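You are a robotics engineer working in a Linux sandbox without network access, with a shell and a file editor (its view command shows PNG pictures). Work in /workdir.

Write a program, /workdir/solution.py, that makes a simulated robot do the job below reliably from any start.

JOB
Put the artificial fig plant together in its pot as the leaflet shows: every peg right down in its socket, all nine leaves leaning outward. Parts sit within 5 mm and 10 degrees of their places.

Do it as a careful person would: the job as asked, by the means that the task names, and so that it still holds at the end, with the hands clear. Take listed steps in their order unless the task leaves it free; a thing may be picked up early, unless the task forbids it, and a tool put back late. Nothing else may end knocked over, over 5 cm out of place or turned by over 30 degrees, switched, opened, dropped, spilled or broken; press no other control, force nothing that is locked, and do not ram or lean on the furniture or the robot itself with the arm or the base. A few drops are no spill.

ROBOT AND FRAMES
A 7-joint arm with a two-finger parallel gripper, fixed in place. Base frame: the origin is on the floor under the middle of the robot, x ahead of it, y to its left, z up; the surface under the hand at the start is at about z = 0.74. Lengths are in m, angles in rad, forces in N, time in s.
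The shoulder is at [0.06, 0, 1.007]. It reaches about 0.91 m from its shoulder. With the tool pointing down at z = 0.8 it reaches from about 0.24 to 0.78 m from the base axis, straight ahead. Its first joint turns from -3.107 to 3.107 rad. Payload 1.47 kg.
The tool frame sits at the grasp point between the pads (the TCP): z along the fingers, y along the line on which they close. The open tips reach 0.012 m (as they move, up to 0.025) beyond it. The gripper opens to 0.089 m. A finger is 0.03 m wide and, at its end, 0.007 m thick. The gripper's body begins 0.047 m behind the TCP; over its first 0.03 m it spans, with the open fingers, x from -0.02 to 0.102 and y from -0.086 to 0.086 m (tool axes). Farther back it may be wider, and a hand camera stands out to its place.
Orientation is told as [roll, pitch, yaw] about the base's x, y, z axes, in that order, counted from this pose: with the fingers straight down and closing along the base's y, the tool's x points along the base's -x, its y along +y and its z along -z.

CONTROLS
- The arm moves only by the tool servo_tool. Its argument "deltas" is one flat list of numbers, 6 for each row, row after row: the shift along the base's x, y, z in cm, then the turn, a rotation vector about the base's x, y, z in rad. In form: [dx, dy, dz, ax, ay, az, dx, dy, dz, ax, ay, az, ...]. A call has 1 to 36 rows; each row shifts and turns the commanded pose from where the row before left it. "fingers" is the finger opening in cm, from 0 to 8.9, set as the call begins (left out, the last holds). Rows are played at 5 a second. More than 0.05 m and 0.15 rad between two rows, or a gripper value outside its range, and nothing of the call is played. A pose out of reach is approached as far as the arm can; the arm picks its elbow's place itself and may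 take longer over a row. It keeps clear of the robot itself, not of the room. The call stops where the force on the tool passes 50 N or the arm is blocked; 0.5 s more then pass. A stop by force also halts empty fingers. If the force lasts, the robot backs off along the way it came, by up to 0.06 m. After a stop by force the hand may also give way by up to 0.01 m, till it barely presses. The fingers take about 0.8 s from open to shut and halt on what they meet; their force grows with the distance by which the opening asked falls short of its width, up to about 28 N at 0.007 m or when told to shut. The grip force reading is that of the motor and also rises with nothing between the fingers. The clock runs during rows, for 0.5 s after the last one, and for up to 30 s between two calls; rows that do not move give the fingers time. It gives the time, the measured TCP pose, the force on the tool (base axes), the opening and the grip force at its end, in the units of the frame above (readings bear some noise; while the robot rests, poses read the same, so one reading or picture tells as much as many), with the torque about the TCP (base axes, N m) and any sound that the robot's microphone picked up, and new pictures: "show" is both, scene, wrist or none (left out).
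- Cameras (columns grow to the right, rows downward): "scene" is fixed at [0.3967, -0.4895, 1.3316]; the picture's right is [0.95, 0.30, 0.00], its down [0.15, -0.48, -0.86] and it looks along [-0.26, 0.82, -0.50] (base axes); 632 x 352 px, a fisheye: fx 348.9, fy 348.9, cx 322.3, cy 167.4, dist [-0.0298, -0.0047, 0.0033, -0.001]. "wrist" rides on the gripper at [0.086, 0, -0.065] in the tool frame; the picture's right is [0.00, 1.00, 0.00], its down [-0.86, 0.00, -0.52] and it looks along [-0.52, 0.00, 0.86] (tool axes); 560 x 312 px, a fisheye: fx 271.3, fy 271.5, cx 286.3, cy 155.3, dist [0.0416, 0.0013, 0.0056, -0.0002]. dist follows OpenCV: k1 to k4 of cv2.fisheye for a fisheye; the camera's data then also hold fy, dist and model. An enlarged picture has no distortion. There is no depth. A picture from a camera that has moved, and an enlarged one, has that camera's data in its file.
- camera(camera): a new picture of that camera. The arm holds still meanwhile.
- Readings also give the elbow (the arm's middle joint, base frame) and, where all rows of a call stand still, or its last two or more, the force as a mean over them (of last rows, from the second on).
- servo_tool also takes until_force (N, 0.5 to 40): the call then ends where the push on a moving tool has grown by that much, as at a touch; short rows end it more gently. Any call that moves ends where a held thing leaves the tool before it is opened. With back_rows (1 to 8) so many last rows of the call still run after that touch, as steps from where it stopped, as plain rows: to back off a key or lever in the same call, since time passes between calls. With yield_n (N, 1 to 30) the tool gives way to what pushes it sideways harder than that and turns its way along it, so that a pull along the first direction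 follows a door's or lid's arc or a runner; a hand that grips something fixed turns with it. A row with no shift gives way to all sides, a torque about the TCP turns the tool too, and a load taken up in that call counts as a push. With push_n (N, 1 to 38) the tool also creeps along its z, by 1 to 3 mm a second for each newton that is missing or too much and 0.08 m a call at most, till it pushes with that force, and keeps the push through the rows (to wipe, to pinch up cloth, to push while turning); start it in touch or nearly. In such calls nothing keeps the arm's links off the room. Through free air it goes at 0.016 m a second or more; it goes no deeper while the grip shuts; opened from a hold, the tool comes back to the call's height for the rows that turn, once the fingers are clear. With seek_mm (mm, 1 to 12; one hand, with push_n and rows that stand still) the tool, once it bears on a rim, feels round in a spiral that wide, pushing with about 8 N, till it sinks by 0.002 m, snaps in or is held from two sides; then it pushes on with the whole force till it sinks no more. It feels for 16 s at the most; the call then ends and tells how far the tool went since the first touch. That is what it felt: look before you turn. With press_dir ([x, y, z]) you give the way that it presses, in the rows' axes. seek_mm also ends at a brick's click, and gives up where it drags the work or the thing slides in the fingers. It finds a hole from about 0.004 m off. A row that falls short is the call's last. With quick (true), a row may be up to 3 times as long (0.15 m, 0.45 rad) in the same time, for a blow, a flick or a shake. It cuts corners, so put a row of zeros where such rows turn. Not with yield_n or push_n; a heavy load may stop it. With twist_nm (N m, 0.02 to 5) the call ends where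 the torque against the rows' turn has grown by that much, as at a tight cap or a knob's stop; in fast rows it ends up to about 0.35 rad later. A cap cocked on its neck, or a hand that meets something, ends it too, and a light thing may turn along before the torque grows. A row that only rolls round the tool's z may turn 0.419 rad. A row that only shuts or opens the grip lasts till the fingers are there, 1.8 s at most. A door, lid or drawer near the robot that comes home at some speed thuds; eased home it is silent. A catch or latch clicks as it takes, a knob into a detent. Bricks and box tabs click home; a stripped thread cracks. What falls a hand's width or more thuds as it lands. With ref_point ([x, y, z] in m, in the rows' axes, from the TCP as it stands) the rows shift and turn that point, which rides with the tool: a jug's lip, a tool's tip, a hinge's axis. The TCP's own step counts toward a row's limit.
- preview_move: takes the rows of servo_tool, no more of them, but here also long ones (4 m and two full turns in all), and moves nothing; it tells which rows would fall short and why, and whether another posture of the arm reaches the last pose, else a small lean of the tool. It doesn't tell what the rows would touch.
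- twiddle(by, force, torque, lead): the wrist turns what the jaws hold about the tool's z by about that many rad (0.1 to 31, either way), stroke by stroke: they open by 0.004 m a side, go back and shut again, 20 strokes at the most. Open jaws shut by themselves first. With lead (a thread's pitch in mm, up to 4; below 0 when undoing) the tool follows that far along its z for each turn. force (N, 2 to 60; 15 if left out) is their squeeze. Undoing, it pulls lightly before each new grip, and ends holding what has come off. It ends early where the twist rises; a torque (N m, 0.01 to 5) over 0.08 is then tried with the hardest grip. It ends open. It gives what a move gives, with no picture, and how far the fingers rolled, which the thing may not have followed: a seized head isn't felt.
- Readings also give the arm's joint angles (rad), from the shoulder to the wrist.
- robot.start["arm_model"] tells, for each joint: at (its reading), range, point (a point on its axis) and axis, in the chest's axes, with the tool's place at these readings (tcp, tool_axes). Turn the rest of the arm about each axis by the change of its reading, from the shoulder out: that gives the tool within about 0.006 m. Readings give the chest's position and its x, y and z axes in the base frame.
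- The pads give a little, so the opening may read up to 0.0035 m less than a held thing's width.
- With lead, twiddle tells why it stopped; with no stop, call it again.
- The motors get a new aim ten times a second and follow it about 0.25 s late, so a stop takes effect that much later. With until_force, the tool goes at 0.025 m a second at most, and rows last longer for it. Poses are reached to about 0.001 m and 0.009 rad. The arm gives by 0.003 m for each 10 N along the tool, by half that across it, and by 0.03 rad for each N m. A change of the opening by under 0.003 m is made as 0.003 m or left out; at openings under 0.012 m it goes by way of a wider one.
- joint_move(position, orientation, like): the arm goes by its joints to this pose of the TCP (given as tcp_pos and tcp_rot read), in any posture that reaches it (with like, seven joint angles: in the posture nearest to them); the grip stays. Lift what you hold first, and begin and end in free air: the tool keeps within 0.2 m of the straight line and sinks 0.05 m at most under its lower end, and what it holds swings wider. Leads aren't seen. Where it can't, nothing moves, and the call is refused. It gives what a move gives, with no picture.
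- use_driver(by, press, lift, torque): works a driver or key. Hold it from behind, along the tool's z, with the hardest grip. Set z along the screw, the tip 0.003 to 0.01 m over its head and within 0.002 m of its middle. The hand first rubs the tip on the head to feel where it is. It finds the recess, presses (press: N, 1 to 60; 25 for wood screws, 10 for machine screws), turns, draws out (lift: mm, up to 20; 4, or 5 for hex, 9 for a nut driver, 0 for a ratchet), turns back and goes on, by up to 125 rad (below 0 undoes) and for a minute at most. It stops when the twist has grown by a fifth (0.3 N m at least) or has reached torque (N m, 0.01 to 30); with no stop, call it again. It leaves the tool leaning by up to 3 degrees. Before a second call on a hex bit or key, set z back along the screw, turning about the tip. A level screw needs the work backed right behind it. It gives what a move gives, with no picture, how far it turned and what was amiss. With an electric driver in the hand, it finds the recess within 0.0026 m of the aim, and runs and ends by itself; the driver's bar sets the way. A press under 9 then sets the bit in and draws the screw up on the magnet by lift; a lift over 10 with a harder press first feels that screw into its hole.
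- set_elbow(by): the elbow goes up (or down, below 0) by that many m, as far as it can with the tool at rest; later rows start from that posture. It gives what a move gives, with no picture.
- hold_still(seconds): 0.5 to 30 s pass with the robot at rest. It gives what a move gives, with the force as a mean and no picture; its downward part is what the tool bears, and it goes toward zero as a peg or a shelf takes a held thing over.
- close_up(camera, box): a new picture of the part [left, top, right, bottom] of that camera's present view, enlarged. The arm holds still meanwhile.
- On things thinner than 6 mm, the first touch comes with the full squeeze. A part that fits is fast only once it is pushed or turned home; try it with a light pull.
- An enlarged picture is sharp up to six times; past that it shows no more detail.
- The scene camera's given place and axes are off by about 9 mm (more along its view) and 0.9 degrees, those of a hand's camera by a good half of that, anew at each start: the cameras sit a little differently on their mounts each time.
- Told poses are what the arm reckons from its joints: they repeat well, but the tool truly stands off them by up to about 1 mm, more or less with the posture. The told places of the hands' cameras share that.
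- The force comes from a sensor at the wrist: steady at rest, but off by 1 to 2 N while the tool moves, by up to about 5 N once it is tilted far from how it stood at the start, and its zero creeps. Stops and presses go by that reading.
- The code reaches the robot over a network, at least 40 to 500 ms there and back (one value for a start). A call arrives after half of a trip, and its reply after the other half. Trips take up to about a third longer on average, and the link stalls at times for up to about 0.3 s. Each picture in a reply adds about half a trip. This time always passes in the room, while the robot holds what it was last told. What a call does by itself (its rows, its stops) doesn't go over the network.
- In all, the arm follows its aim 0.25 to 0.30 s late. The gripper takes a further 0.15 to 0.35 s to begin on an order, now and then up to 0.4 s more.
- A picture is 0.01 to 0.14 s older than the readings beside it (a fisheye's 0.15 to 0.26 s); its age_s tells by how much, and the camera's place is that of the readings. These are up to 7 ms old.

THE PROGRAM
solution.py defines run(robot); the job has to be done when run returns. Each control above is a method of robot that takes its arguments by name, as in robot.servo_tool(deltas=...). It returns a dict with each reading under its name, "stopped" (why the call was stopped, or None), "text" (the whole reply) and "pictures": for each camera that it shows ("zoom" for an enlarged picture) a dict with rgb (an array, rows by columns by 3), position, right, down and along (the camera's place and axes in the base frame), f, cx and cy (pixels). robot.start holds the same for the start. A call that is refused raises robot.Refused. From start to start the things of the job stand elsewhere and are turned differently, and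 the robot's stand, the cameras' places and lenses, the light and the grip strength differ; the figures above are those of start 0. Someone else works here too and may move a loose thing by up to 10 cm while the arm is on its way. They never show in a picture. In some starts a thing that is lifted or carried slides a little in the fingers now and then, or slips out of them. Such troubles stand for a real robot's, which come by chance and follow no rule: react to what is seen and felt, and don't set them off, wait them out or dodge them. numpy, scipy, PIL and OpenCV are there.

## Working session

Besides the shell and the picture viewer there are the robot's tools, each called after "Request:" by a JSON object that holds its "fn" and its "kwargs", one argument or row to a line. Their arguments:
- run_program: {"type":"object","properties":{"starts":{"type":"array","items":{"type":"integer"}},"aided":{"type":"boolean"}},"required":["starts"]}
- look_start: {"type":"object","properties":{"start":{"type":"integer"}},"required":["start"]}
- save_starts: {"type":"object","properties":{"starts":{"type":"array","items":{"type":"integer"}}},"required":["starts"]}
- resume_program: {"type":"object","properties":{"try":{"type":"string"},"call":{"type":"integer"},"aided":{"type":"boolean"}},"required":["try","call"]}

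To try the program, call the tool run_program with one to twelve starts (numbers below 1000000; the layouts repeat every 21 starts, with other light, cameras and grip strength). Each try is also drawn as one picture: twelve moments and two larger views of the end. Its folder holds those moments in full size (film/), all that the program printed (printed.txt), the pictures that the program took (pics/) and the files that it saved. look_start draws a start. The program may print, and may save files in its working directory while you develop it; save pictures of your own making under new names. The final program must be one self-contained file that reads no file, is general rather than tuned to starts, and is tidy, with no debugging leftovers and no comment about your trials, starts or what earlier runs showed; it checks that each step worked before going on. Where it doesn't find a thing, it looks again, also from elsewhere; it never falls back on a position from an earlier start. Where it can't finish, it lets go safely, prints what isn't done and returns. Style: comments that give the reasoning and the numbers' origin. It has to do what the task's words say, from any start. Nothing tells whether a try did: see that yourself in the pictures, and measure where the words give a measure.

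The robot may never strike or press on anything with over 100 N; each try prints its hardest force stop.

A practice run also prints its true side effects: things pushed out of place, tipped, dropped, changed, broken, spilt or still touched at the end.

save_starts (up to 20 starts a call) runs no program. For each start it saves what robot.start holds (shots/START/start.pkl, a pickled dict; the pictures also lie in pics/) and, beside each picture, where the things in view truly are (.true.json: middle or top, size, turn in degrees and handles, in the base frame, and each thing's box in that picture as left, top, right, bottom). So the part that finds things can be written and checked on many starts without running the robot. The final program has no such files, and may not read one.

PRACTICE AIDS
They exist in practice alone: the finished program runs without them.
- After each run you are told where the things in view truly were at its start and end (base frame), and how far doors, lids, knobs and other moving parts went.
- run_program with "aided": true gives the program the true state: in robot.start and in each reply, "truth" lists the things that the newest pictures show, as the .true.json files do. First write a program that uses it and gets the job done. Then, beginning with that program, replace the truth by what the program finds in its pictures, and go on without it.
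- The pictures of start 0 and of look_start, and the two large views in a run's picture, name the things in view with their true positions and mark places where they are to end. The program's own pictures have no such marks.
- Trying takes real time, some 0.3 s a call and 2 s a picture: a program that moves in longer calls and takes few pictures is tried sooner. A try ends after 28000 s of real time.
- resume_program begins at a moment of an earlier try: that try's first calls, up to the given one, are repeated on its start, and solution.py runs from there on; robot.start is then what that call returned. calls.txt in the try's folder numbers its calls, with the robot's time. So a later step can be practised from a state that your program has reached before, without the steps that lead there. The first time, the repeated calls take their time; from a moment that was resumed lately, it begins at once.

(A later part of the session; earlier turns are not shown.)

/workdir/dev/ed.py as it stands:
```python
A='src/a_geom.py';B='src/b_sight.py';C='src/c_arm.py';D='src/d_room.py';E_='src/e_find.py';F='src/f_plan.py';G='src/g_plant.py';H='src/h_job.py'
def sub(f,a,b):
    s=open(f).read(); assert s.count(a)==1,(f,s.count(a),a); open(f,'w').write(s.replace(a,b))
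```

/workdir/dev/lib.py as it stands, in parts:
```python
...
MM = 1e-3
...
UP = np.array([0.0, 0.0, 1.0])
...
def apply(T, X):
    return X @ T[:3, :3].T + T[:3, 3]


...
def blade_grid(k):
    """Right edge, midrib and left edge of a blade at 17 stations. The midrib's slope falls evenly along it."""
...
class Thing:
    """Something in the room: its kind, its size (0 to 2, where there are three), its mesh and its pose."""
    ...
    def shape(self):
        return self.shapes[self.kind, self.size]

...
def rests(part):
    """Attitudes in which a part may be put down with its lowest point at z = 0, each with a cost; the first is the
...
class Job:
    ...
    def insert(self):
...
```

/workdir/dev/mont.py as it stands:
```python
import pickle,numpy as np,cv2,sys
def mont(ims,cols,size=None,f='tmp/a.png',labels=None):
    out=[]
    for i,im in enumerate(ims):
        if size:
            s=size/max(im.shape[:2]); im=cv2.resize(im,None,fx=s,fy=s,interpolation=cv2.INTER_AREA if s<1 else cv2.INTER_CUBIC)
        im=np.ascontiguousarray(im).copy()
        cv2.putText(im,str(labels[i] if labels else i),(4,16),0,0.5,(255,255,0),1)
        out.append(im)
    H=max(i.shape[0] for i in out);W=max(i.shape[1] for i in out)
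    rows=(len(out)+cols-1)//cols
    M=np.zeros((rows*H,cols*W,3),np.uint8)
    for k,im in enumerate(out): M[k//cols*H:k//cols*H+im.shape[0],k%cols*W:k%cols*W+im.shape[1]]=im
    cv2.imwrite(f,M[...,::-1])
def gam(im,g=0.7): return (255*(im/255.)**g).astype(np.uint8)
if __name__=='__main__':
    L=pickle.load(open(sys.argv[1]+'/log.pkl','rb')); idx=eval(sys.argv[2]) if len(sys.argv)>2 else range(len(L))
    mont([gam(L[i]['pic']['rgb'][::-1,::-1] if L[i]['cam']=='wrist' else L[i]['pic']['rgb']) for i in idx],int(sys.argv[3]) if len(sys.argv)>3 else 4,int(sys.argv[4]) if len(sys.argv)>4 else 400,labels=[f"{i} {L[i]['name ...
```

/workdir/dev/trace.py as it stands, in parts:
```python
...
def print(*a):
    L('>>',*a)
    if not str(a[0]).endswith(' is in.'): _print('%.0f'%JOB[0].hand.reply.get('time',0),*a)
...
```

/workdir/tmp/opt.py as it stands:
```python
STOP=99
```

View /workdir/tmp/a.png

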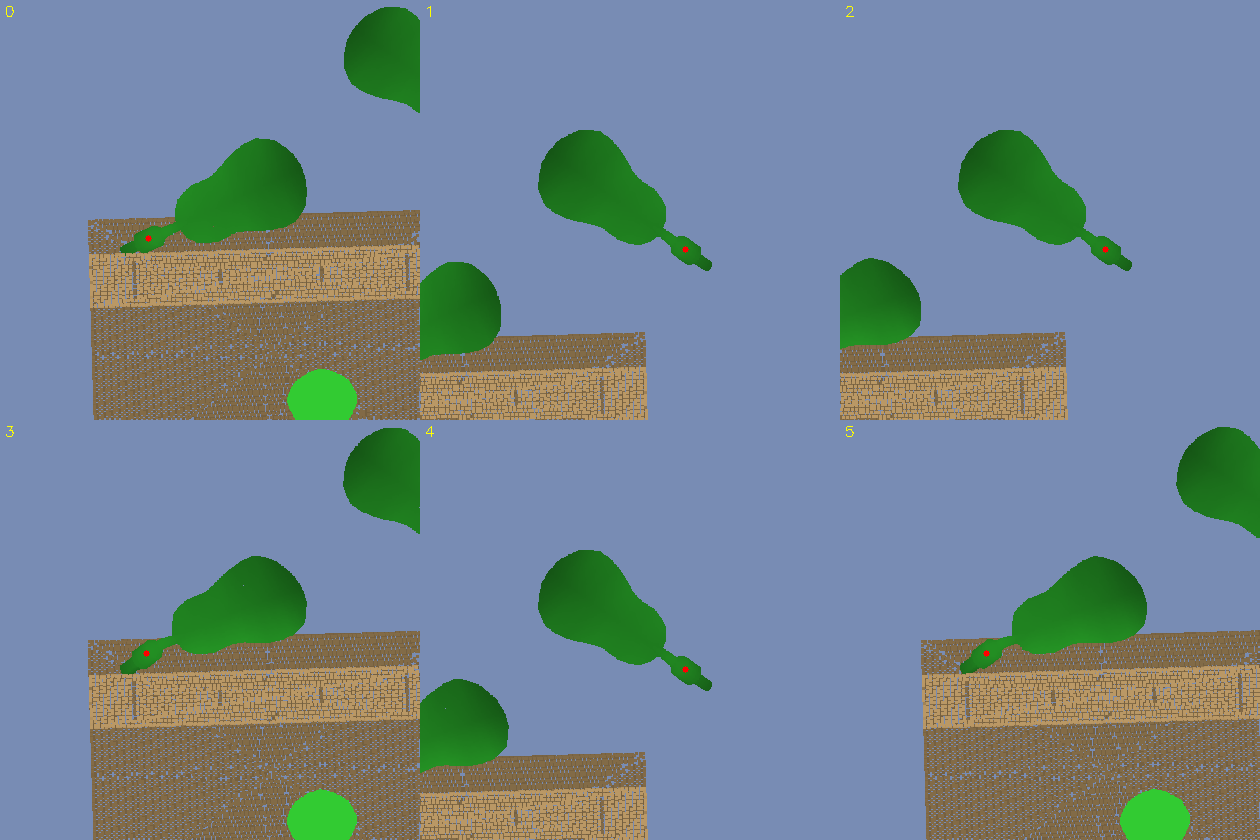

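```bash
cd /workdir && python - <<'EOF'
import sys; sys.path.insert(0,'dev')
from mont import *
import glob
fs=sorted(glob.glob('runs/026_start54/v*drag*.jpg'))
ims=[cv2.imread(f)[...,::-1] for f in (fs[0],fs[1],fs[-1])]
mont(ims,3,420,f='tmp/b.png')
EOF
sed -n 1,407p src/a_geom.py
```

```text
import collections
import contextlib
import copy
import functools
import itertools

import cv2
import numpy as np
from scipy import ndimage
from scipy.spatial import cKDTree
from scipy.spatial.transform import Rotation

MM = 1e-3
DEG = np.pi / 180
UP = np.array([0.0, 0.0, 1.0])
DOWN = np.diag([-1.0, 1.0, -1.0])  # the tool's axes at roll = pitch = yaw = 0


# ---------------------------------------------------------------- rigid motions (4 x 4 matrices, metres)

def pose(R=np.eye(3), p=(0, 0, 0)):
    T = np.eye(4)
    T[:3, :3], T[:3, 3] = R, p
    return T


def rot(vector):
    return cv2.Rodrigues(np.asarray(vector, float))[0]


def rotvec(R):
    return Rotation.from_matrix(R).as_rotvec()


def shift(x=0.0, y=0.0, z=0.0):
    return pose(p=(x, y, z))


def turn(x=0.0, y=0.0, z=0.0):
    return pose(rot((x, y, z)))


def twist(six):
    return pose(rot(six[3:]), six[:3])


def inv(T):
    return pose(T[:3, :3].T, -T[:3, :3].T @ T[:3, 3])


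def apply(T, X):
    return X @ T[:3, :3].T + T[:3, 3]


def norm(v):
    return np.linalg.norm(v, axis=-1)


def unit(v):
    return v / (norm(v)[..., None] + 1e-18)


def wrap(angle):
    return (angle + np.pi) % (2 * np.pi) - np.pi


def bearing(v):
    return np.arctan2(v[1], v[0])


def apart(A, B):
    """Distance and angle between two poses."""
    return norm(A[:3, 3] - B[:3, 3]), norm(rotvec(A[:3, :3] @ B[:3, :3].T))


def lean(T):
    """Angle between a pose's z and the vertical."""
    return np.arccos(np.clip(T[2, 2], -1, 1))


# ---------------------------------------------------------------- meshes (built in millimetres)
# A piece is a grid of points: rings one after another (closed), or an open sheet.

def circle(r, n=24):
    a = np.arange(n) * 2 * np.pi / n
    return r * np.c_[np.cos(a), np.sin(a)]


def polygon(corners, n=24):
    c = np.array(corners, float)
    f = np.arange(n // len(c))[:, None] / (n // len(c))
    return np.concatenate([a + (b - a) * f for a, b in zip(c, np.roll(c, -1, 0))])


def oblong(a, b, n=24):
    return np.roll(polygon([(a / 2, b / 2), (-a / 2, b / 2), (-a / 2, -b / 2), (a / 2, -b / 2)], n), n // 8, 0)


def loft(rings, T=np.eye(4)):
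    return apply(T, np.array([np.c_[xy, np.full(len(xy), z)] for xy, z in rings])), True


def lathe(profile, n=24):
    return loft([(circle(max(r, 0.01), n), z) for r, z in profile])


def prism(xy, z0, z1, T=np.eye(4)):
    middle = xy.mean(0) + (xy - xy.mean(0)) * 0.001
    return loft([(middle, z0), (xy, z0), (xy, z1), (middle, z1)], T)


def block(x0, x1, y0, y1, z0, z1):
    return prism(np.array([(x0, y0), (x1, y0), (x1, y1), (x0, y1)], float), z0, z1)


def tube(path, n=12):
    """A round bar along points (x, z, radius) of the xz plane."""
    path = np.array(path, float)
    c = circle(1, n)
    rings = [np.c_[x + r * c[:, 0] * tz, r * c[:, 1], z - r * c[:, 0] * tx]
             for (x, z, r), (tx, tz) in zip(path, unit(np.gradient(path[:, :2], axis=0)))]
    ends = [g.mean(0) + (g - g.mean(0)) * 0.01 for g in (rings[0], rings[-1])]
    return np.array(ends[:1] + rings + ends[1:]), True


class Shape:
    """A mesh that can tell its outline as seen from any point, and give points spread over its surface."""

    def __init__(self, pieces):
        tris, edges, normals, tri_piece, edge_piece = [], [], [], [], []
        for k, (G, closed) in enumerate(pieces):
            G = (np.concatenate([G, G[:, :1]], 1) if closed else G) * MM
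            a, b, c, d = G[:-1, :-1], G[:-1, 1:], G[1:, 1:], G[1:, :-1]
            tris += [np.stack([a, b, c], 2).reshape(-1, 3, 3), np.stack([a, c, d], 2).reshape(-1, 3, 3)]
            tri_piece += [k] * (2 * len(tris[-1]))
            n = unit(np.cross(c - a, d - b))
            rows = np.concatenate([n[:1] * 0, n, n[:1] * 0])
            cols = np.concatenate([n[:, -1:], n] if closed else [n[:, :1] * 0, n, n[:, :1] * 0], 1)
            m = cols.shape[1] - 1
            for A, B, n1, n2 in ((G[:, :-1], G[:, 1:], rows[:-1], rows[1:]),
                                 (G[:-1, :m], G[1:, :m], cols[:, :-1], cols[:, 1:])):
                edges.append(np.stack([A, B], 2).reshape(-1, 2, 3))
                normals.append(np.stack([n1, n2], 2).reshape(-1, 2, 3))
                edge_piece += [k] * len(edges[-1])
        self.tris, self.edges, self.normals = map(np.concatenate, (tris, edges, normals))
        self.tri_piece, self.edge_piece = np.array(tri_piece), np.array(edge_piece)
        sheet = np.array([not closed for _, closed in pieces])
        self.two_sided = sheet[self.tri_piece]
        self.tri_normal = np.cross(self.tris[:, 1] - self.tris[:, 0], self.tris[:, 2] - self.tris[:, 0])
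        border = (norm(self.normals) == 0).any(1)
        self.rim = border & sheet[self.edge_piece]
        self.crease = ((self.normals[:, 0] * self.normals[:, 1]).sum(1) < 0.6) & ~border & ~sheet[self.edge_piece]
        self.usable = np.ones(len(self.edges), bool)
        self.corners = np.unique(self.tris.reshape(-1, 3).round(5), axis=0)
        self.middle = (self.corners.min(0) + self.corners.max(0)) / 2
        self.radius = norm(self.corners - self.middle).max()
        self.clouds = {}

    def facing(self, eye):
        return self.tris[(((eye - self.tris[:, 0]) * self.tri_normal).sum(1) > 1e-10) | self.two_sided]

    def outline(self, eye, count):
        """Evenly spaced points on silhouettes and creases: places, directions, silhouette or not, piece."""
        side = np.einsum('ijk,ik->ij', self.normals, eye - self.edges.mean(1))
        silhouette = (side[:, 0] * side[:, 1] < 0) | self.rim
        i = np.flatnonzero((silhouette | self.crease & (side > 0).any(1)) & self.usable)
        step = self.edges[i, 1] - self.edges[i, 0]
        ends = np.cumsum(norm(step))
        t = (np.arange(count) + 0.5) * ends[-1] / count
        j = np.searchsorted(ends, t)
        along = unit(step[j])
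        return self.edges[i[j], 1] - along * (ends[j] - t)[:, None], along, silhouette[i[j]], self.edge_piece[i[j]]

    def cloud(self, gap, without=()):
        """Surface points about `gap` apart, leaving out the pieces named."""
        if (gap, without) not in self.clouds:
            tris = self.tris[~np.isin(self.tri_piece, without)]
            cuts = np.ceil(norm(tris - np.roll(tris, 1, 1)).max(1) / gap).astype(int) + 1
            points = []
            for n in np.unique(cuts):
                share = np.array([(i, j, n - i - j) for i in range(n + 1) for j in range(n + 1 - i)]) / n
                points.append((share @ tris[cuts == n]).reshape(-1, 3))
            self.clouds[gap, without] = thinned(np.concatenate(points), gap)
        return self.clouds[gap, without]


def thinned(X, gap):
    cell = np.round(X / gap).astype(np.int64)
    return X[np.unique((cell[:, 0] * 8192 + cell[:, 1]) * 8192 + cell[:, 2], return_index=True)[1]]


# ---------------------------------------------------------------- the kit
# Sizes in mm, measured by fitting these meshes to enlarged pictures from several sides. A part's origin is the
# shoulder over its peg and z is the peg's axis; x points to a corner of a three-sided key, or to a leaf's blade.

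SIZES = ('large', 'medium', 'small')
LENGTHS = ('long', 'medium', 'short')
POT_RIM, POT_FLOOR, POT_BOSS = 87.5, 72.0, 88.5
TRUNK_HEIGHT = (64.5, 56.0, 47.45)
TRUNK_RADIUS = (10.38, 9.65, 8.94)
CUP_RADIUS = (35.0, 30.0, 25.0)  # how far the three leaf cups stand from the trunk's axis
CUP_BEARING = (60, 0, 60)        # the keys make the tiers alternate
CUP_BELOW_TOP = 16.0
TRUNK_PEG, LEAF_PEG, BUD_PEG = 19.4, 14.9, 17.0
COLLAR_RADIUS, COLLAR_HEIGHT = 6.15, 13.95
DROOP = 4 * DEG                  # a leaf's weight tips it by this much in its socket
PLATE, RAIL = 5.0, 26.0          # heights of a stem holder's floor and of its two rails


def cups(k):
    """Where the three leaves sit on trunk k, in its axes (metres)."""
    return [turn(z=(CUP_BEARING[k] + 120 * j) * DEG) @ shift(CUP_RADIUS[k] * MM, 0, (TRUNK_HEIGHT[k] - CUP_BELOW_TOP) * MM)
            for j in range(3)]


def top(k):
    """The three ways in which the next piece sits on trunk k, or on the pot's boss for k = -1."""
    return [turn(z=120 * j * DEG) @ shift(z=(TRUNK_HEIGHT[k] if k >= 0 else POT_BOSS) * MM) for j in range(3)]


def trunk_shape(k):
    """Pieces: body, peg, then cup and branch three times."""
    H, r = TRUNK_HEIGHT[k], TRUNK_RADIUS[k]
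    hole = (polygon(circle(8.68, 3)), polygon(circle(7.38, 3)), circle(4.1))[k]
    flat, corner = ((4.76, 7.04), (4.18, 6.13), (3.56, 5.25))[k]
    half = (2 * flat - corner) / np.sqrt(3)
    key = np.concatenate([np.array([[corner, -half], [corner, half]]) @ rot(UP * 120 * j * DEG)[:2, :2].T
                          for j in range(3)])
    pieces = [loft([(circle(0.01), 0), (circle(r - 0.9), 0), (circle(r - 0.3), 0.6), (circle(r), H - 0.6),
                    (circle(r - 0.6), H), (hole, H), (hole, H - 20), (hole * 0.001, H - 20)]),
              loft([(key * 0.001, -TRUNK_PEG), (key * 0.84, -TRUNK_PEG), (key, 1.2 - TRUNK_PEG), (key, 0)])]
    z, slot = H - CUP_BELOW_TOP, oblong(8.2, 5.2)
    cup = loft([(circle(0.01), z - 21.1), (circle(6.2), z - 21.1), (circle(7.42), z - 15.6), (circle(7.42), z - 0.6),
                (circle(6.82), z), (slot, z), (slot, z - 15), (slot * 0.001, z - 15)], shift(CUP_RADIUS[k]))
    branch = tube([(6, (12.3, 5.4, 5.2)[k], 3.77), (CUP_RADIUS[k] - 2, (28, 19.5, 10.9)[k], 3.77)])
    for j in range(3):
        T = turn(z=(CUP_BEARING[k] + 120 * j) * DEG)
        pieces += [(apply(T, cup[0]), True), (apply(T, branch[0]), True)]
    return Shape(pieces)


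def blade_grid(k):
    """Right edge, midrib and left edge of a blade at 17 stations. The midrib's slope falls evenly along it."""
    first, last, length, width = ((43.3, 12.9, 118, 76.3), (55.2, 25.1, 93.9, 60.8), (65.3, 35.45, 69.9, 45.3))[k]
    s = np.array([0, 3, 8, 14, 21, 28, 35, 43, 51, 59, 67, 75, 82, 89, 94, 98, 100]) / 100
    half = np.array([41, 287, 492, 581, 649, 640, 636, 722, 838, 924, 981, 979, 882, 755, 536, 310, 57]) * width / 2000
    curl = np.array([3, 61, 122, 129, 104, 98, 132, 175, 153, 132, 191, 236, 177, 106, 78, 49, 10]) * width / 2000
    slope = (first + (last - first) * s) * DEG
    t = np.c_[np.cos(slope), np.sin(slope)]
    rib = (9.78, 25.88) + np.r_[[[0, 0]], np.cumsum((t[1:] + t[:-1]) / 2 * np.diff(s)[:, None], 0)] * length
    edge = rib + np.c_[-t[:, 1], t[:, 0]] * curl[:, None]
    return np.stack([np.c_[xz[:, 0], side * half, xz[:, 1]] for side, xz in ((-1, edge), (0, rib), (1, edge))], 1)


def leaf_shape(k):
    """Pieces: collar, peg, stalk, blade."""
    blade, peg = blade_grid(k), oblong(8, 5, 8)
    end = blade[2, 1]
    return Shape([lathe([(0, 0), (COLLAR_RADIUS, 0), (COLLAR_RADIUS, COLLAR_HEIGHT), (2.92, 18.06), (0, 18.06)]),
                  loft([(peg * 0.001, -LEAF_PEG), (oblong(6, 3.76, 8), -LEAF_PEG), (peg, 1.32 - LEAF_PEG), (peg, 0)]),
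                  tube([(0.26, 17.6, 2.54), (1.09, 20.63, 2.45), (3.05, 22.2, 2.35), (9.81, 25.91, 1.91),
                        (end[0] + 0.5, end[2] - 1.3, 1.45)]),
                  (blade, False)])


def bud_shape():
    """Pieces: collar with bud, peg."""
    return Shape([lathe([(0, 0), (6.5, 0), (6.5, 12.4), (5, 15.4), (5.63, 18), (6.96, 22), (7.35, 26), (7.11, 31),
                         (5.93, 37), (4.05, 44), (1.98, 50), (0.3, 54.6)]),
                  lathe([(0, -BUD_PEG), (3.2, -BUD_PEG), (3.9, 1 - BUD_PEG), (3.9, 0)])])


def pot_shape():
    """Pieces: pot, boss. The origin is on the table."""
    hole = polygon(circle(9.79, 3))
    return Shape([lathe([(0, 0), (42.7, 0), (52.07, POT_RIM - 1), (51.07, POT_RIM), (48.46, POT_RIM),
                         (48, POT_RIM - 1), (47, POT_FLOOR), (1, POT_FLOOR)], 48),
                  loft([(circle(11.93), POT_FLOOR), (circle(11.93), POT_BOSS - 1.1), (circle(10.83), POT_BOSS),
                        (hole, POT_BOSS), (hole, POT_BOSS - 17), (hole * 0.001, POT_BOSS - 17)])])


def gravel_shape():
    """Pieces: collar, disc. The origin is on its underside."""
    return Shape([lathe([(17.05, 6), (17.05, 15.64), (12.67, 15.64), (12.67, 0)], 32),
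                  lathe([(12.67, 0), (45.3, 0), (45.3, 6), (17.05, 6)], 48)])


def holder_shape():
    """x points from the near rail to the far one."""
    return Shape([block(-90, 90, -120, 120, 0, PLATE), block(-90, -56, -120, 120, PLATE, RAIL),
                  block(33, 67, -120, 120, PLATE, RAIL)])


def leaflet_shape():
    """Pieces: a sheet that faces -x and leans back by 30 degrees, and the room taken by its prop."""
    shape = Shape([(np.array([[(x, -210, 2), (x, 210, 2)], [(57, -210, 265), (57, 210, 265)]], float), False)
                   for x in (-95, 96)])
    shape.usable = shape.edge_piece == 0
    return shape


# ---------------------------------------------------------------- the hand (mm, tool axes; measured in the same way)

def finger_shape():
    """Pad, plate and rib of the finger on the +y side; the origin is the middle of its tip's inner edge."""
    def slab(half, z0, z1, r, y0, y1):
        arc = circle(r, 12)[:4]
        side = np.r_[arc[::-1] * (1, -1) + (half - r, z0 + r), arc + (half - r, z1 - r)]
        return prism(np.r_[side, side[::-1] * (-1, 1)], -y1, -y0, turn(x=np.pi / 2))

    shape = Shape([slab(14.7, -38.7, -1.35, 2.8, 0, 2.05), slab(15.95, -40, 0, 3.95, 2.05, 7),
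                   block(-7.9, 7.9, 7, 13, -40, -10.3)])
    shape.usable = (shape.edge_piece == 0) | (shape.edges[:, :, 2].max(1) > -30 * MM)  # the rest runs into the links
    return shape


def tip_reach(opening):
    """How far the tips stand beyond the TCP: the fingers swing on links 55 mm long."""
    return (np.sqrt(55 ** 2 - (opening / 2 / MM - 8.94) ** 2) - 29.67) * MM


@functools.lru_cache(maxsize=64)
def hand_boxes(opening):
    """The hand's +y half as boxes: middles, half sizes, the rounding of the edges along y, and a margin."""
    h, t = opening / 2 / MM, tip_reach(opening) / MM
    boxes = np.array([(-14.7, 14.7, h, h + 4, t - 39, t - 1.3, 2.8, 0),                              # pad
                      (-16, 16, h + 2, h + 7, t - 45, t, 4, 0), (-8, 8, h + 7, h + 13, t - 45, t - 10, 0, 0),
                      (-15, 15, h + 2, h + 17, -70, t - 39, 0, 3), (-9, 9, h, h + 33, -80, t - 50, 0, 3),  # links
                      (-7, 7, h, min(h + 53, 87), -85, t - 58, 0, 3),
                      (-20, 25, -51, 51, -80, -46, 0, 5), (-30, 33, -51, 51, -120, -80, 0, 6),       # body
                      (-45, 45, -53, 53, -260, -120, 0, 8), (-58, 0, -18, 18, -117, -79, 0, 6),
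                      (74, 110, -13, 13, -97, -61, 12, 6),                                           # camera
                      (30, 65, -6, 6, -130, -96, 0, 6), (60, 95, -6, 6, -112, -78, 0, 6)]) * MM
    low, high = boxes[:, 0:6:2], boxes[:, 1:6:2]
    return (low + high) / 2, (high - low) / 2 - boxes[:, 6:7] * (1, 0, 1), boxes[:, 6], boxes[:, 7]


@functools.lru_cache(maxsize=64)
def links_shape(opening):
    """The links behind the fingers and the body, roughly: they hide most of a held leaf's blade."""
    middle, half = (part[3:7] / MM for part in hand_boxes(opening)[:2])
    return Shape([block(*np.c_[m * (1, side, 1) - h, m * (1, side, 1) + h].ravel())
                  for m, h in zip(middle, half + (2, 0, 2)) for side in (1, -1)])


def hand_gap(X, opening, most):
    """How far the nearest of some points (tool axes) is from the hand and its margins, up to `most`."""
    x, y, z = X.T
    keep = (z < 0.026 + most) & (np.abs(y) < 0.095 + most) & (np.abs(x - 0.026) < 0.09 + most)
    middle, half, rounding, margin = hand_boxes(opening)
    x, y, z = (np.abs(np.float32(v) - np.float32(middle[:, k, None])) - np.float32(half[:, k, None])
               for k, v in enumerate((x[keep], np.abs(y[keep]), z[keep])))
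    near = np.nonzero(np.maximum(np.maximum(x, y), z) < np.float32(most + rounding + margin)[:, None])
    x, y, z = x[near], y[near], z[near]
    d = np.hypot(np.maximum(x, 0), np.maximum(z, 0)) + np.minimum(np.maximum(x, z), 0) - rounding[near[0]]
    d = np.hypot(np.maximum(d, 0), np.maximum(y, 0)) + np.minimum(np.maximum(d, y), 0)
    return np.min(d - margin[near[0]], initial=most)


def hand_bottom(T, opening):
    """The height of the lowest point of the hand and its margins, for one pose of the tool or many."""
    middle, half, rounding, margin = hand_boxes(opening)
    x, y, z = (T[..., 2, k, None] for k in range(3))
    low = middle[:, 0] * x + middle[:, 2] * z - half[:, 0] * abs(x) - half[:, 2] * abs(z) \
        - (middle[:, 1] + half[:, 1]) * abs(y) - rounding * np.hypot(x, z) - margin
    return T[..., 2, 3] + low.min(-1)


FINGER = finger_shape()


class Thing:
    """Something in the room: its kind, its size (0 to 2, where there are three), its mesh and its pose."""
    BUILD = dict(pot=pot_shape, gravel=gravel_shape, trunk=trunk_shape, leaf=leaf_shape, bud=bud_shape,
                 holder=holder_shape, leaflet=leaflet_shape)
    shapes = {}

    def __init__(self, kind, size=None, T=None):
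        if (kind, size) not in self.shapes:
            self.shapes[kind, size] = self.BUILD[kind](*(() if size is None else (size,)))
        self.kind, self.size, self.T = kind, size, T
        self.parked = 0  # how often it has been set aside
        self.base = self.seat = None  # the thing that takes its peg, and its place in that thing's axes

    @property
    def shape(self):
        return self.shapes[self.kind, self.size]

    @property
    def name(self):
        if self.size is None:
            return 'gravel bed' if self.kind == 'gravel' else self.kind
        return '%s %s' % ((SIZES if self.kind == 'leaf' else LENGTHS)[self.size], self.kind)

    @property
    def middle(self):
        return apply(self.T, self.shape.middle)

    @property
    def place(self):
        return self.base.T @ self.seat

    def at(self, T):
        return Thing(self.kind, self.size, T)

    def cloud(self, gap, without=()):
        return apply(self.T, self.shape.cloud(gap, without))
```

```bash
cd /workdir && grep -l "slid free" runs/*/log.txt; for r in 44 49 56 58; do grep ">>" runs/026_start$r/log.txt | grep -v " is in" | cut -c1-150; done; grep -n "def lanes" -A45 tmp/e1.py | head -120
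```

```text
runs/026_start54/log.txt
1212.6 #954 >> The plant is complete.
1172.9 #952 >> The plant is complete.
1099.1 #900 >> The plant is complete.
 534.2 #466 >> Setback: the small leaf did not stay as it was put down.
1297.7 #1030 >> The plant is complete.
174:sub(F,'''    def spots(self''','''    def lanes(self, part):
175-        """Ways to push a part with the shut fingers, over the table or a holder: the tool's pose 6 mm short of
176-        the part, the direction, and the point touched. The tips measure 32 by 14 mm, and more further up."""
177-        X = part.cloud(2.5 * MM)
178-        for heading, aside, height in itertools.product(range(0, 360, 20), np.linspace(-0.7, 0.7, 5), (0, PLATE, RAIL)):
179-            lane = (shift(*part.middle[:2], self.table + (height + 3) * MM) @ turn(z=heading * DEG)
180-                    @ shift(y=aside * part.shape.radius))
181-            Y = apply(inv(lane), X)
182-            for spin, (ahead, wide) in zip((0, 90, 180, 270), [(16 * MM, 7 * MM), (10 * MM, 16 * MM)] * 2):
183-                met = Y[(np.abs(Y[:, 1]) < wide) & (Y[:, 2] > 3 * MM)]
184-                if len(met) > 4:
185-                    touch = met[met[:, 0].argmin()]
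186-                    start = lane @ shift(touch[0] - ahead - 6 * MM, 0, tip_reach(0)) @ turn(z=spin * DEG) @ pose(DOWN)
187-                    if hand_gap(apply(inv(start), X), 0.0, 4 * MM) > 2.5 * MM:
188-                        yield start, lane[:3, 0], apply(lane, touch)
189-
190-    def shove(self, part, things):
191-        """The tool's first and last pose for a push after which a part can likely be taken, or None."""
192-        room, options = Room(things, self.table), []
193-        others = cKDTree(np.concatenate([t.cloud(2.5 * MM) for t in things]))
194-
195-        def crowding(T):
196-            """How many of the part's points meet other things, apart from what it lies on."""
197-            X = apply(T, part.shape.cloud(2.5 * MM)) + UP * 5 * MM
198-            return np.isfinite(others.query(X, distance_upper_bound=2 * MM)[0]).sum()
199-
200-        for start, way, touch in self.lanes(part):
201-            cost = self.station_cost(room, start, 0.0, 0.0, way, 3, 0.5)
202-            poses = pushed(part, touch, way * (STANDOFF - 6 * MM)) if cost < np.inf else None
203-            if poses and inside(self.edge, part.at(poses[-1]).middle) > part.shape.radius:
204-                # Where it ends is only a guess, so its handle should end well clear of everything.
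205-                cost += 0.1 * (max(map(crowding, poses)) - crowding(part.T))
206-                cost -= 150 * min(room.distance(centre(part.at(poses[-1]))[None] + UP * 0.02), 0.05)
207-                options.append((cost, start, shift(*way * STANDOFF) @ start, poses[-1]))
208-        best, seen = (np.inf, None), []
209-        for cost, start, end, T in sorted(options, key=lambda option: option[0]):
210-            if len(seen) < 30 and not any(alike(part.at(T), other, 8 * MM) for other in seen):
211-                seen.append(part.at(T))
212-                plan = self.lift(seen[-1], things)
213-                best = min(best, (cost + (plan.cost if plan else 30), (start, end)), key=lambda b: b[0])
214-        return best[1]
215-
216-    def spots(self''')
217-# ---- order
218-sub(G,'''"""Decides which part is moved next: into the plant, or aside first."""''','''"""Decides which part is moved next: into the plant, or first aside, or pushed to where it can be taken."""''')
219-sub(G,'''        plan = self.planner.direct(part.at(T), fixed, plant.places(part), good=1.5)
```

```bash
cd /workdir && cat tmp/e3.py | head -90; cat dev/dry.py; cat dev/opt.py; cat dev/build.py
```

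```text
exec(open('dev/ed.py').read())
sub(F,'''                    if hand_gap(apply(inv(start), X), 0.0, 4 * MM) > 2.5 * MM:
''','''                    inward = unit((Y - touch)[norm((Y - touch)[:, :2]) < 12 * MM, :2].mean(0))  # else the tips glance off
                    if inward[0] > np.cos(25 * DEG) and hand_gap(apply(inv(start), X), 0.0, 4 * MM) > 2.5 * MM:
''')
sub(F,"np.linspace(-0.7, 0.7, 5)","np.linspace(-0.8, 0.8, 9)")
sub(F,"len(seen) < 30","len(seen) < 15")
import sys,time,pickle,glob; sys.path.insert(0,'/workdir/dev')
sys.argv,ARG=sys.argv[:1],sys.argv[1:]; __name__='x'
exec(open('tmp/top.py').read())
SURV={int(f.split('start')[1].split('/')[0]):f for f in sorted(glob.glob('/workdir/runs/01[0-3]*/survey.pkl'))}
def desc(p):
    G=p.grasp.G; z=-G[:3,2]; y=G[:3,1]; psi=np.degrees(np.arctan2(-y[0],y[1])); zz=turn(z=-psi*DEG)[:3,:3]@z; beta=np.degrees(np.arctan2(-zz[0],zz[2]))
    return '%.1f(s%d p%d)'%(p.cost,round(psi),round(beta))
def world(s):
    things,hull,err=loadf(s); J=Joints(pickle.load(open(SURV[s],'rb'))['start']); return things,hull,Planner(J,0.74,hull[:,0]*MM)
def dry(things,P):
    plant=Plant([t for t in things if t.kind=='pot'][0]); out=[]
    try:
      for kind,size in STEPS:
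        if not any((t.kind,t.size)==(kind,size) and t not in plant.parts for t in things): raise Setback('missing')
        for k in range(12):
            o=Order(P,plant,things); part,go=o.next(kind,size)
            if go=='drag':
                sh=P.drag(part,o.without(part)); out.append('{drag '+part.name+'}'); part.parked+=1
                if sh is None: raise Setback('no drag')
                part.T=shift(*sh[1]*0.04)@part.T; part.parked=0; continue
            if go=='in':
                p=o.into_plant(part); seat=inv(plant.base(part).T)@p.end
                if p.cost>3: out.append(part.name[:1]+part.kind[0].upper()+desc(p))
                part.T=p.end@turn(y=DROOP*(part.kind=='leaf')); plant.attach(part,seat); break
            p=o.aside(part)
            E=P.parking(part,p.grasp,o.without(part),lambda E:o.later(part,E)); out.append('['+part.name[:1]+part.kind[0].upper()+(desc(p) if p.cost>5 else '')+']')
            if E is None: raise Setback('no parking')
            part.T=settled(part,E); part.parked+=1
    except Setback as e: out.append('FAIL '+str(e))
    return plant,out
if ARG:
  ims=[]
  for s in eval(ARG[0]):
    things,hull,P=world(s); t0=time.time(); plant,out=dry(things,P)
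    print(s,'%.0fs'%(time.time()-t0),*out,flush=True)
    if len(ARG)>1:
        print([(t.name,t.T[:3,3].round(3),round(lean(t.T)/DEG),t.parked) for t in things if t not in plant.parts and t.kind=='leaf']); ims.append(topview(things,hull,sc=500))
  if ims: mont(ims,2,950)
import sys,pickle,subprocess
# usage: opt.py STOP [statefile] [python edits on d]
s='STOP=%s\n'%sys.argv[1]
if len(sys.argv)>2:
    d=pickle.load(open(sys.argv[2],'rb'))
    import os; D=os.path.dirname(sys.argv[2]); d['call']=int(sys.argv[2].split('_')[-1][:-4])
    st=pickle.load(open(D+'/start0.pkl','rb')) if os.path.exists(D+'/start0.pkl') else pickle.load(open(D+'/wide.pkl','rb'))['start']
    d['start0']={k:v for k,v in st.items() if k not in('pictures','truth','text')}
    if len(sys.argv)>3: exec(sys.argv[3])
    s+='STATE=%r\n'%pickle.dumps(d)
open('tmp/opt.py','w').write(s)
subprocess.run('python dev/build.py dev/aid.py dev/trace.py tmp/opt.py',shell=True)
import sys,glob
src=''.join(open(f).read() for f in sorted(glob.glob('/workdir/src/*.py')))
open('/workdir/dev/lib.py','w').write(src)
if len(sys.argv)>1:
    open('/workdir/solution.py','w').write(src+''.join('\n\n'+open(f).read() for f in sys.argv[1:] if f!='final'))
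```

```bash
cd /workdir && cat > tmp/a2.py <<'EOF'
import sys; sys.path.insert(0,'/workdir/dev')
from lib import *
np.set_printoptions(precision=0,suppress=True,linewidth=200)
for k in range(3):
    t=Thing('leaf',k)
    for T in (rests(t)[0][0],rests(t)[-1][0]):
        B=apply(T,blade_grid(k)*MM)/MM
        print(k,'collar',apply(T,UP*0.007)/MM,'peg',apply(T,-UP*0.0149)/MM,'middle',apply(T,t.shape.middle)/MM)
        print(' x   ',B[:,1,0]); print(' rib ',B[:,1,2]); print(' edge',B[:,0,2]); print(' half',B[:,2,1])
EOF
python tmp/a2.py; cat dev/trace.py; cat dev/aid.py
```

```text
0 collar [ 5.  0. 18.] peg [-10.   0.   2.] middle [62.  0.  4.]
 x    [ 24.  28.  34.  41.  49.  57.  66.  75.  84.  93. 102. 111. 119. 126. 132. 136. 138.]
 rib  [26. 26. 27. 26. 26. 25. 24. 23. 21. 18. 16. 12.  9.  6.  4.  1.  0.]
 edge [26. 29. 31. 31. 30. 29. 29. 29. 26. 23. 22. 21. 16. 10.  6.  3.  1.]
 half [ 2. 11. 19. 22. 25. 24. 24. 28. 32. 35. 37. 37. 34. 29. 20. 12.  2.]
0 collar [-4.  0. 16.] peg [ 9.  0. 33.] middle [-63.   0.  26.]
 x    [ -23.  -27.  -33.  -40.  -48.  -56.  -65.  -74.  -83.  -93. -102. -111. -119. -127. -132. -136. -139.]
 rib  [ 6.  6.  6.  5.  5.  5.  6.  7.  8. 10. 12. 14. 17. 20. 22. 24. 24.]
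 edge [ 6.  4.  1.  0.  1.  2.  1.  0.  2.  5.  5.  6. 10. 16. 19. 22. 24.]
 half [ 2. 11. 19. 22. 25. 24. 24. 28. 32. 35. 37. 37. 34. 29. 20. 12.  2.]
1 collar [ 6.  0. 16.] peg [-12.   0.   2.] middle [51.  0.  4.]
 x    [ 26.  29.  34.  40.  46.  53.  59.  67.  74.  81.  89.  96. 102. 108. 112. 116. 117.]
 rib  [20. 20. 20. 20. 20. 19. 19. 17. 16. 14. 12. 10.  8.  5.  3.  2.  1.]
 edge [20. 22. 24. 24. 23. 22. 23. 23. 21. 18. 18. 17. 13.  8.  5.  3.  1.]
 half [ 1.  9. 15. 18. 20. 19. 19. 22. 25. 28. 30. 30. 27. 23. 16.  9.  2.]
1 collar [-5.  0. 13.] peg [11.  0. 29.] middle [-52.   0.  20.]
 x    [ -25.  -28.  -33.  -38.  -45.  -52.  -58.  -66.  -73.  -81.  -88.  -95. -102. -108. -112. -116. -118.]
 rib  [ 7.  7.  6.  6.  5.  5.  5.  5.  6.  7.  8. 10. 11. 13. 15. 16. 17.]
 edge [ 7.  5.  2.  2.  2.  2.  1. -0.  1.  3.  2.  3.  6. 10. 13. 15. 16.]
 half [ 1.  9. 15. 18. 20. 19. 19. 22. 25. 28. 30. 30. 27. 23. 16.  9.  2.]
2 collar [ 6.  0. 14.] peg [-13.   0.   3.] middle [40.  0.  4.]
 x    [27. 30. 33. 37. 42. 47. 52. 57. 63. 68. 74. 79. 84. 88. 91. 94. 95.]
 rib  [14. 14. 14. 14. 14. 14. 13. 12. 11. 10.  8.  7.  5.  3.  2.  1. -0.]
 edge [14. 15. 17. 17. 16. 16. 16. 16. 15. 13. 13. 12.  9.  5.  3.  2.  0.]
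 half [ 1.  7. 11. 13. 15. 14. 14. 16. 19. 21. 22. 22. 20. 17. 12.  7.  1.]
2 collar [-6.  0.  9.] peg [12.  0. 22.] middle [-40.   0.  14.]
 x    [-27. -29. -32. -36. -41. -46. -51. -57. -62. -68. -73. -79. -84. -88. -92. -94. -96.]
 rib  [ 7.  6.  6.  5.  5.  4.  4.  5.  5.  5.  6.  7.  8. 10. 11. 12. 12.]
 edge [ 6.  5.  3.  2.  2.  2.  1.  1.  1.  3.  2.  2.  5.  7.  9. 11. 12.]
 half [ 1.  7. 11. 13. 15. 14. 14. 16. 19. 21. 22. 22. 20. 17. 12.  7.  1.]
# ---- development tracing: wraps the job's steps, logs fits and saves overlays
import traceback, builtins
JOB=[None]; LOGF=open('log.txt','w'); TRUTH={}
def L(*a):
    j=JOB[0]; t=j.hand.reply.get('time',0) if j else 0
    LOGF.write('%6.1f #%d '%(t,NCALL[0])+' '.join(str(x) for x in a)+'\n'); LOGF.flush()
_print=print
def print(*a):
    L('>>',*a)
    if not str(a[0]).endswith(' is in.'): _print('%.0f'%JOB[0].hand.reply.get('time',0),*a)
NCALL=[0]; DEEP=[0]
_fit=fit
def fit(thing,views,others,sigma,reach,pivot=None,riders=(),**how):
    T0=thing.T; a=_fit(thing,views,others,sigma,reach,pivot,riders,**how)
    if not DEEP[0]:
        P=pose(p=thing.shape.middle) if pivot is None else pivot
        if thing.kind in('leaf','trunk','bud') and pivot is None: P=pose(p=UP*np.mean(handle(thing)[:2])*MM)
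        L('   fit',thing.name,'r%.1f'%(reach/MM),'a %.2f'%a,[round(float(agreement([t])),2) for t in thing.traces] if len(views)>1 and not riders else '',six(inv(T0@P)@thing.T@P))
        v=views[-1]; v.tr=getattr(v,'tr',{}); v.tr[id(thing)]=thing.traces
        if not hasattr(v,'n'): NSHOT[0]+=1; v.n='v%03d_%d_%s_%s.jpg'%(NSHOT[0],NCALL[0],PHASE[0],thing.name.replace(' ','_'))
        cv2.imwrite(v.n,overlay(v,[t for tr in v.tr.values() for t in tr])[...,::-1],[1,80])
    return a
PHASE=['']
def quiet(cls,name):
    f=getattr(cls,name)
    def g(*a,**k):
        DEEP[0]+=1
        try: return f(*a,**k)
        finally: DEEP[0]-=1
    setattr(cls,name,g)
quiet(Scene,'find'); quiet(Scene,'gone')
def gdesc(G):
    z=-G[:3,2]; y=G[:3,1]; psi=np.degrees(np.arctan2(-y[0],y[1])); zz=turn(z=-psi*DEG)[:3,:3]@z; return 'spin %.0f pitch %.0f'%(psi,np.degrees(np.arctan2(-zz[0],zz[2])))
def traced(name):
    f=getattr(Job,name)
    def g(self,*a,**k):
        PHASE[0]=name; t0=time.process_time(); L(name.upper(),*[x.name+' '+str(x.T[:3,3].round(3))+' tilt %.0f'%(lean(x.T)/DEG) if isinstance(x,Thing) else gdesc(x.G) if isinstance(x,Grasp) else '' if callable(x) else x for x in a])
        try: return f(self,*a,**k)
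        finally:
            if name in('survey','search'): L('  things',*['%s %s %.0f;'%(t.name,t.middle.round(3),lean(t.T)/DEG) for t in self.things if not self.in_plant(t)],'missing',self.missing())
            if name in('survey','gauge'): L('  camera',six(self.hand.error),'table %.4f'%self.table)
            if name=='insert' and self.plant.parts: p=self.plant.parts[-1]; L('  sits',p.name,six(inv(p.seat)@p.sits),'lean %.1f'%(lean(p.T)/DEG))
            if name=='review': L('  reviewed',*['%s %s;'%(p.name,np.round(six(inv(p.seat)@p.sits),1).tolist()) for p in self.plant.parts])
            if name=='gauge' and self.plant: L('  potyaw %.1f'%((bearing(self.plant.pot.T[:3,0])/DEG-60)%120),'true',POTYAW[0]%120)
            if name in('survey','search','gauge','insert','park','review'):
                pickle.dump(dump(self),open('state_%d.pkl'%NCALL[0],'wb'))
    setattr(Job,name,g)
_offset=Job.offset
def offset(self,reach):
    o=_offset(self,reach); L('   offset',np.round(o/MM,2).tolist(),'rot',np.round(six(inv(self.held.place)@self.held.T)[3:],1).tolist(),terr(self.held)); return o
def terr(part):
    c=[np.array(t['centre']) for t in SEEN[0] if part.name.split()[-1] in t['name']]
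    if not c or part.kind!='leaf': return ''
    c=min(c,key=lambda c:norm(c-part.middle)); return 'terr %s'%np.round((apply(inv(part.T),c)-part.shape.middle)/MM,1).tolist()
SEEN=[[]]
Job.offset=offset
def dump(j):
    ix=lambda t:j.things.index(t)
    return dict(error=j.hand.error,table=j.table,white=j.scene.white,edge=j.scene.edge,things=[(t.kind,t.size,t.T,t.parked) for t in j.things],clues=j.clues,T=j.hand.T,
                doubt=j.doubt,held=j.held and (j.held.kind,j.held.size,j.grasp.G,j.bound_for_plant),plant=j.plant and (ix(j.plant.pot) if j.plant.pot in j.things else None,[(ix(p),p.seat) for p in j.plant.parts if p in j.things]))
def restore(j,d):
    j.hand.error=d['error']; j.table=d['table']; s=j.scene=Scene.__new__(Scene); s.table,s.white,s.edge=d['table'],d['white'],d['edge']; s.things=[]; j.clues=d['clues']; j.doubt=d.get('doubt',False)
    for k,z,T,n in d['things']: s.things.append(Thing(k,z,T)); s.things[-1].parked=n
    if d['plant']:
        j.plant=Plant(s.things[d['plant'][0]]); j.planner=Planner(j.hand.joints,j.table,s.edge)
        for i,seat in d['plant'][1]: j.plant.attach(s.things[i],seat)
    if d['held']: k,z,G,b=d['held']; j.held=Thing(k,z,j.hand.T@inv(G)); j.grasp=j.gripped=Grasp(j.held,G); j.bound_for_plant=b
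for n in ('survey','search','gauge','take','pinch','insert','park','let_go','lower','review','find_pot','drag'): traced(n)
class Spy:
    def __init__(s,r):
        s.r=r; s.start=r.start; s.Refused=r.Refused
        if STATE:
            d=pickle.loads(STATE); s.now=r.servo_tool(deltas=[0]*6,show='wrist'); s.start=dict(d['start0'],pictures=s.now['pictures'],width=s.now['width']); NCALL[0]=d['call']+1
    def __getattr__(s,n):
        f=getattr(s.r,n)
        def g(**k):
            try: rep=f(**k)
            except s.Refused as e: L('   REFUSED',n,str(e)[:200],k); raise
            NCALL[0]+=1
            if n in('servo_tool','joint_move'):
                L('  ',n[:5],len(k.get('deltas',()))//6,{a:round(b,2) for a,b in k.items() if a in('fingers','until_force')},'p',rep['tcp_pos'],'F',rep['wrist_force'],'w',rep['width'],(rep['stopped'] or '')[:60],rep.get('sound') or '','q',np.round(rep['joint angles'],2).tolist(),*(['like',np.round(np.subtract(rep['joint angles'],k['like']),2).tolist()] if 'like' in k else []))
                Q[0]=rep['joint angles']
            if n=='servo_tool':
                CMD[0]=None if rep['stopped'] or CMD[0] is None else CMD[0]+np.reshape(k['deltas'],(-1,6))[:,:3].sum(0)/100
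            if n=='joint_move': CMD[0]=None
            if n=='preview_move' and 'every row' not in rep['text']: L('   PREVIEW',rep['text'][:200],'q',Q[0])
            if n in('camera','close_up'):
                pic=next(iter(rep['pictures'].values())); R=np.array([pic['right'],pic['down'],pic['along']]).T; p=(pose(R,pic['position'])@inv(MOUNT))[:3,3]
                if CMD[0] is None: CMD[0]=p; L('    @ reset')
                else: L('    @',np.round((p-CMD[0])/MM,2).tolist(),'aim',np.round((p-JOB[0].hand.T[:3,3])/MM,2).tolist())
            if n=='camera' and SAVE_WIDE: cv2.imwrite('w%04d.jpg'%NCALL[0],np.asarray(rep['pictures']['wrist']['rgb'])[::-1,::-1,::-1])
            if n=='camera': WIDE.append((NCALL[0],rep['pictures']['wrist'],JOB[0].hand.opening))
            if rep.get('truth'): SEEN[0]=rep['truth']
            for t in rep.get('truth') or []:
                if 'pot' in t['name']: POTYAW[0]=t['yaw']
                LAST[t.get('id',t['name'])]=t
                old=TRUTH.setdefault(t['name'],[]); c=np.array(t['centre'])
                if not any(norm(c-o)<0.004 for o in old): old.append(c); L('      truth',t['name'],t['centre'],t.get('tilt'))
            return rep
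        return g
Q=[0]; CMD=[None]; POTYAW=[0]; LAST={}; SAVE_WIDE=False; WIDE=[]; STATE=None; STOP=99
_Job=Job; _run=run
class Job(_Job):
    def __init__(self,robot):
        JOB[0]=self; _Job.__init__(self,robot)
        if STATE: self.hand.reply=robot.now; restore(self,pickle.loads(STATE))
    def advance(self):
        if 14-len(self.lacking)>=STOP: raise KeyboardInterrupt
        _Job.advance(self)
def run(robot):
    t0=time.process_time(); spy=Spy(robot); pickle.dump({k:v for k,v in spy.start.items() if k not in('pictures','truth','text')},open('start0.pkl','wb'))
    try: _run(spy)
    except KeyboardInterrupt: pass
    except Exception: L(traceback.format_exc()); _print(traceback.format_exc()[-900:])
    _print('lacking',len(JOB[0].lacking),'cpu %.0f'%(time.process_time()-t0))
    pickle.dump(dict(wide=WIDE,start=robot.start,error=JOB[0].hand.error),open('wide.pkl','wb'))
# ---- development helpers
import pickle, time, os
def overlay(view,traces,z=1,flip=True):
    im=cv2.resize((255*(view.rgb/255.)**0.75).astype(np.uint8),None,fx=z,fy=z,interpolation=cv2.INTER_CUBIC)
    for t in traces:
        if t.view is view:
            for u,h in zip(t.u,t.hits()):
                x,y=np.round((u+0.5)*z-0.5).astype(int); im[y:y+2,x:x+2]=(255,255,0) if h else (255,0,0)
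    return np.ascontiguousarray(im[::-1,::-1] if flip else im)
NSHOT=[0]
def shot(name,view,things=()):
    NSHOT[0]+=1
    cv2.imwrite('v%03d_%s.jpg'%(NSHOT[0],name.replace(' ','_')),overlay(view,[t for th in things for t in getattr(th,'traces',[])])[...,::-1])
def six(T): return np.round(np.r_[T[:3,3]/MM,rotvec(T[:3,:3])/DEG],2).tolist()
def from_truth(t):
    n=t['name']; c=np.array(t['centre']); R=turn(z=t['yaw']*DEG)
    if 'leaflet' in n: return Thing('leaflet',None,shift(c[0],c[1],0.74)@R@turn(z=np.pi/2))
    if 'holder' in n: return Thing('holder',None,shift(c[0],c[1],0.74)@R@turn(z=np.pi/2))
    if 'pot' in n: return Thing('pot',None,shift(c[0],c[1],0.74)@R@turn(z=60*DEG))
    if 'gravel' in n: return Thing('gravel',None,shift(c[0],c[1],c[2]-0.008))
    if 'bud' in n: return Thing('bud',None,shift(c[0],c[1],c[2]-0.0185))
    if 'trunk' in n:
        th=Thing('trunk',LENGTHS.index(n.split()[0])); m=apply(turn(z=60*DEG),th.shape.corners); m=(m.min(0)+m.max(0))/2
        th.T=shift(*c)@R@shift(*-m)@turn(z=60*DEG); return th
    if 'leaf' in n:
        th=Thing('leaf',SIZES.index(n.split()[0])); th.T=shift(*c)@R@turn(y=t['tilt']*DEG)@shift(*-th.shape.middle); return th
```

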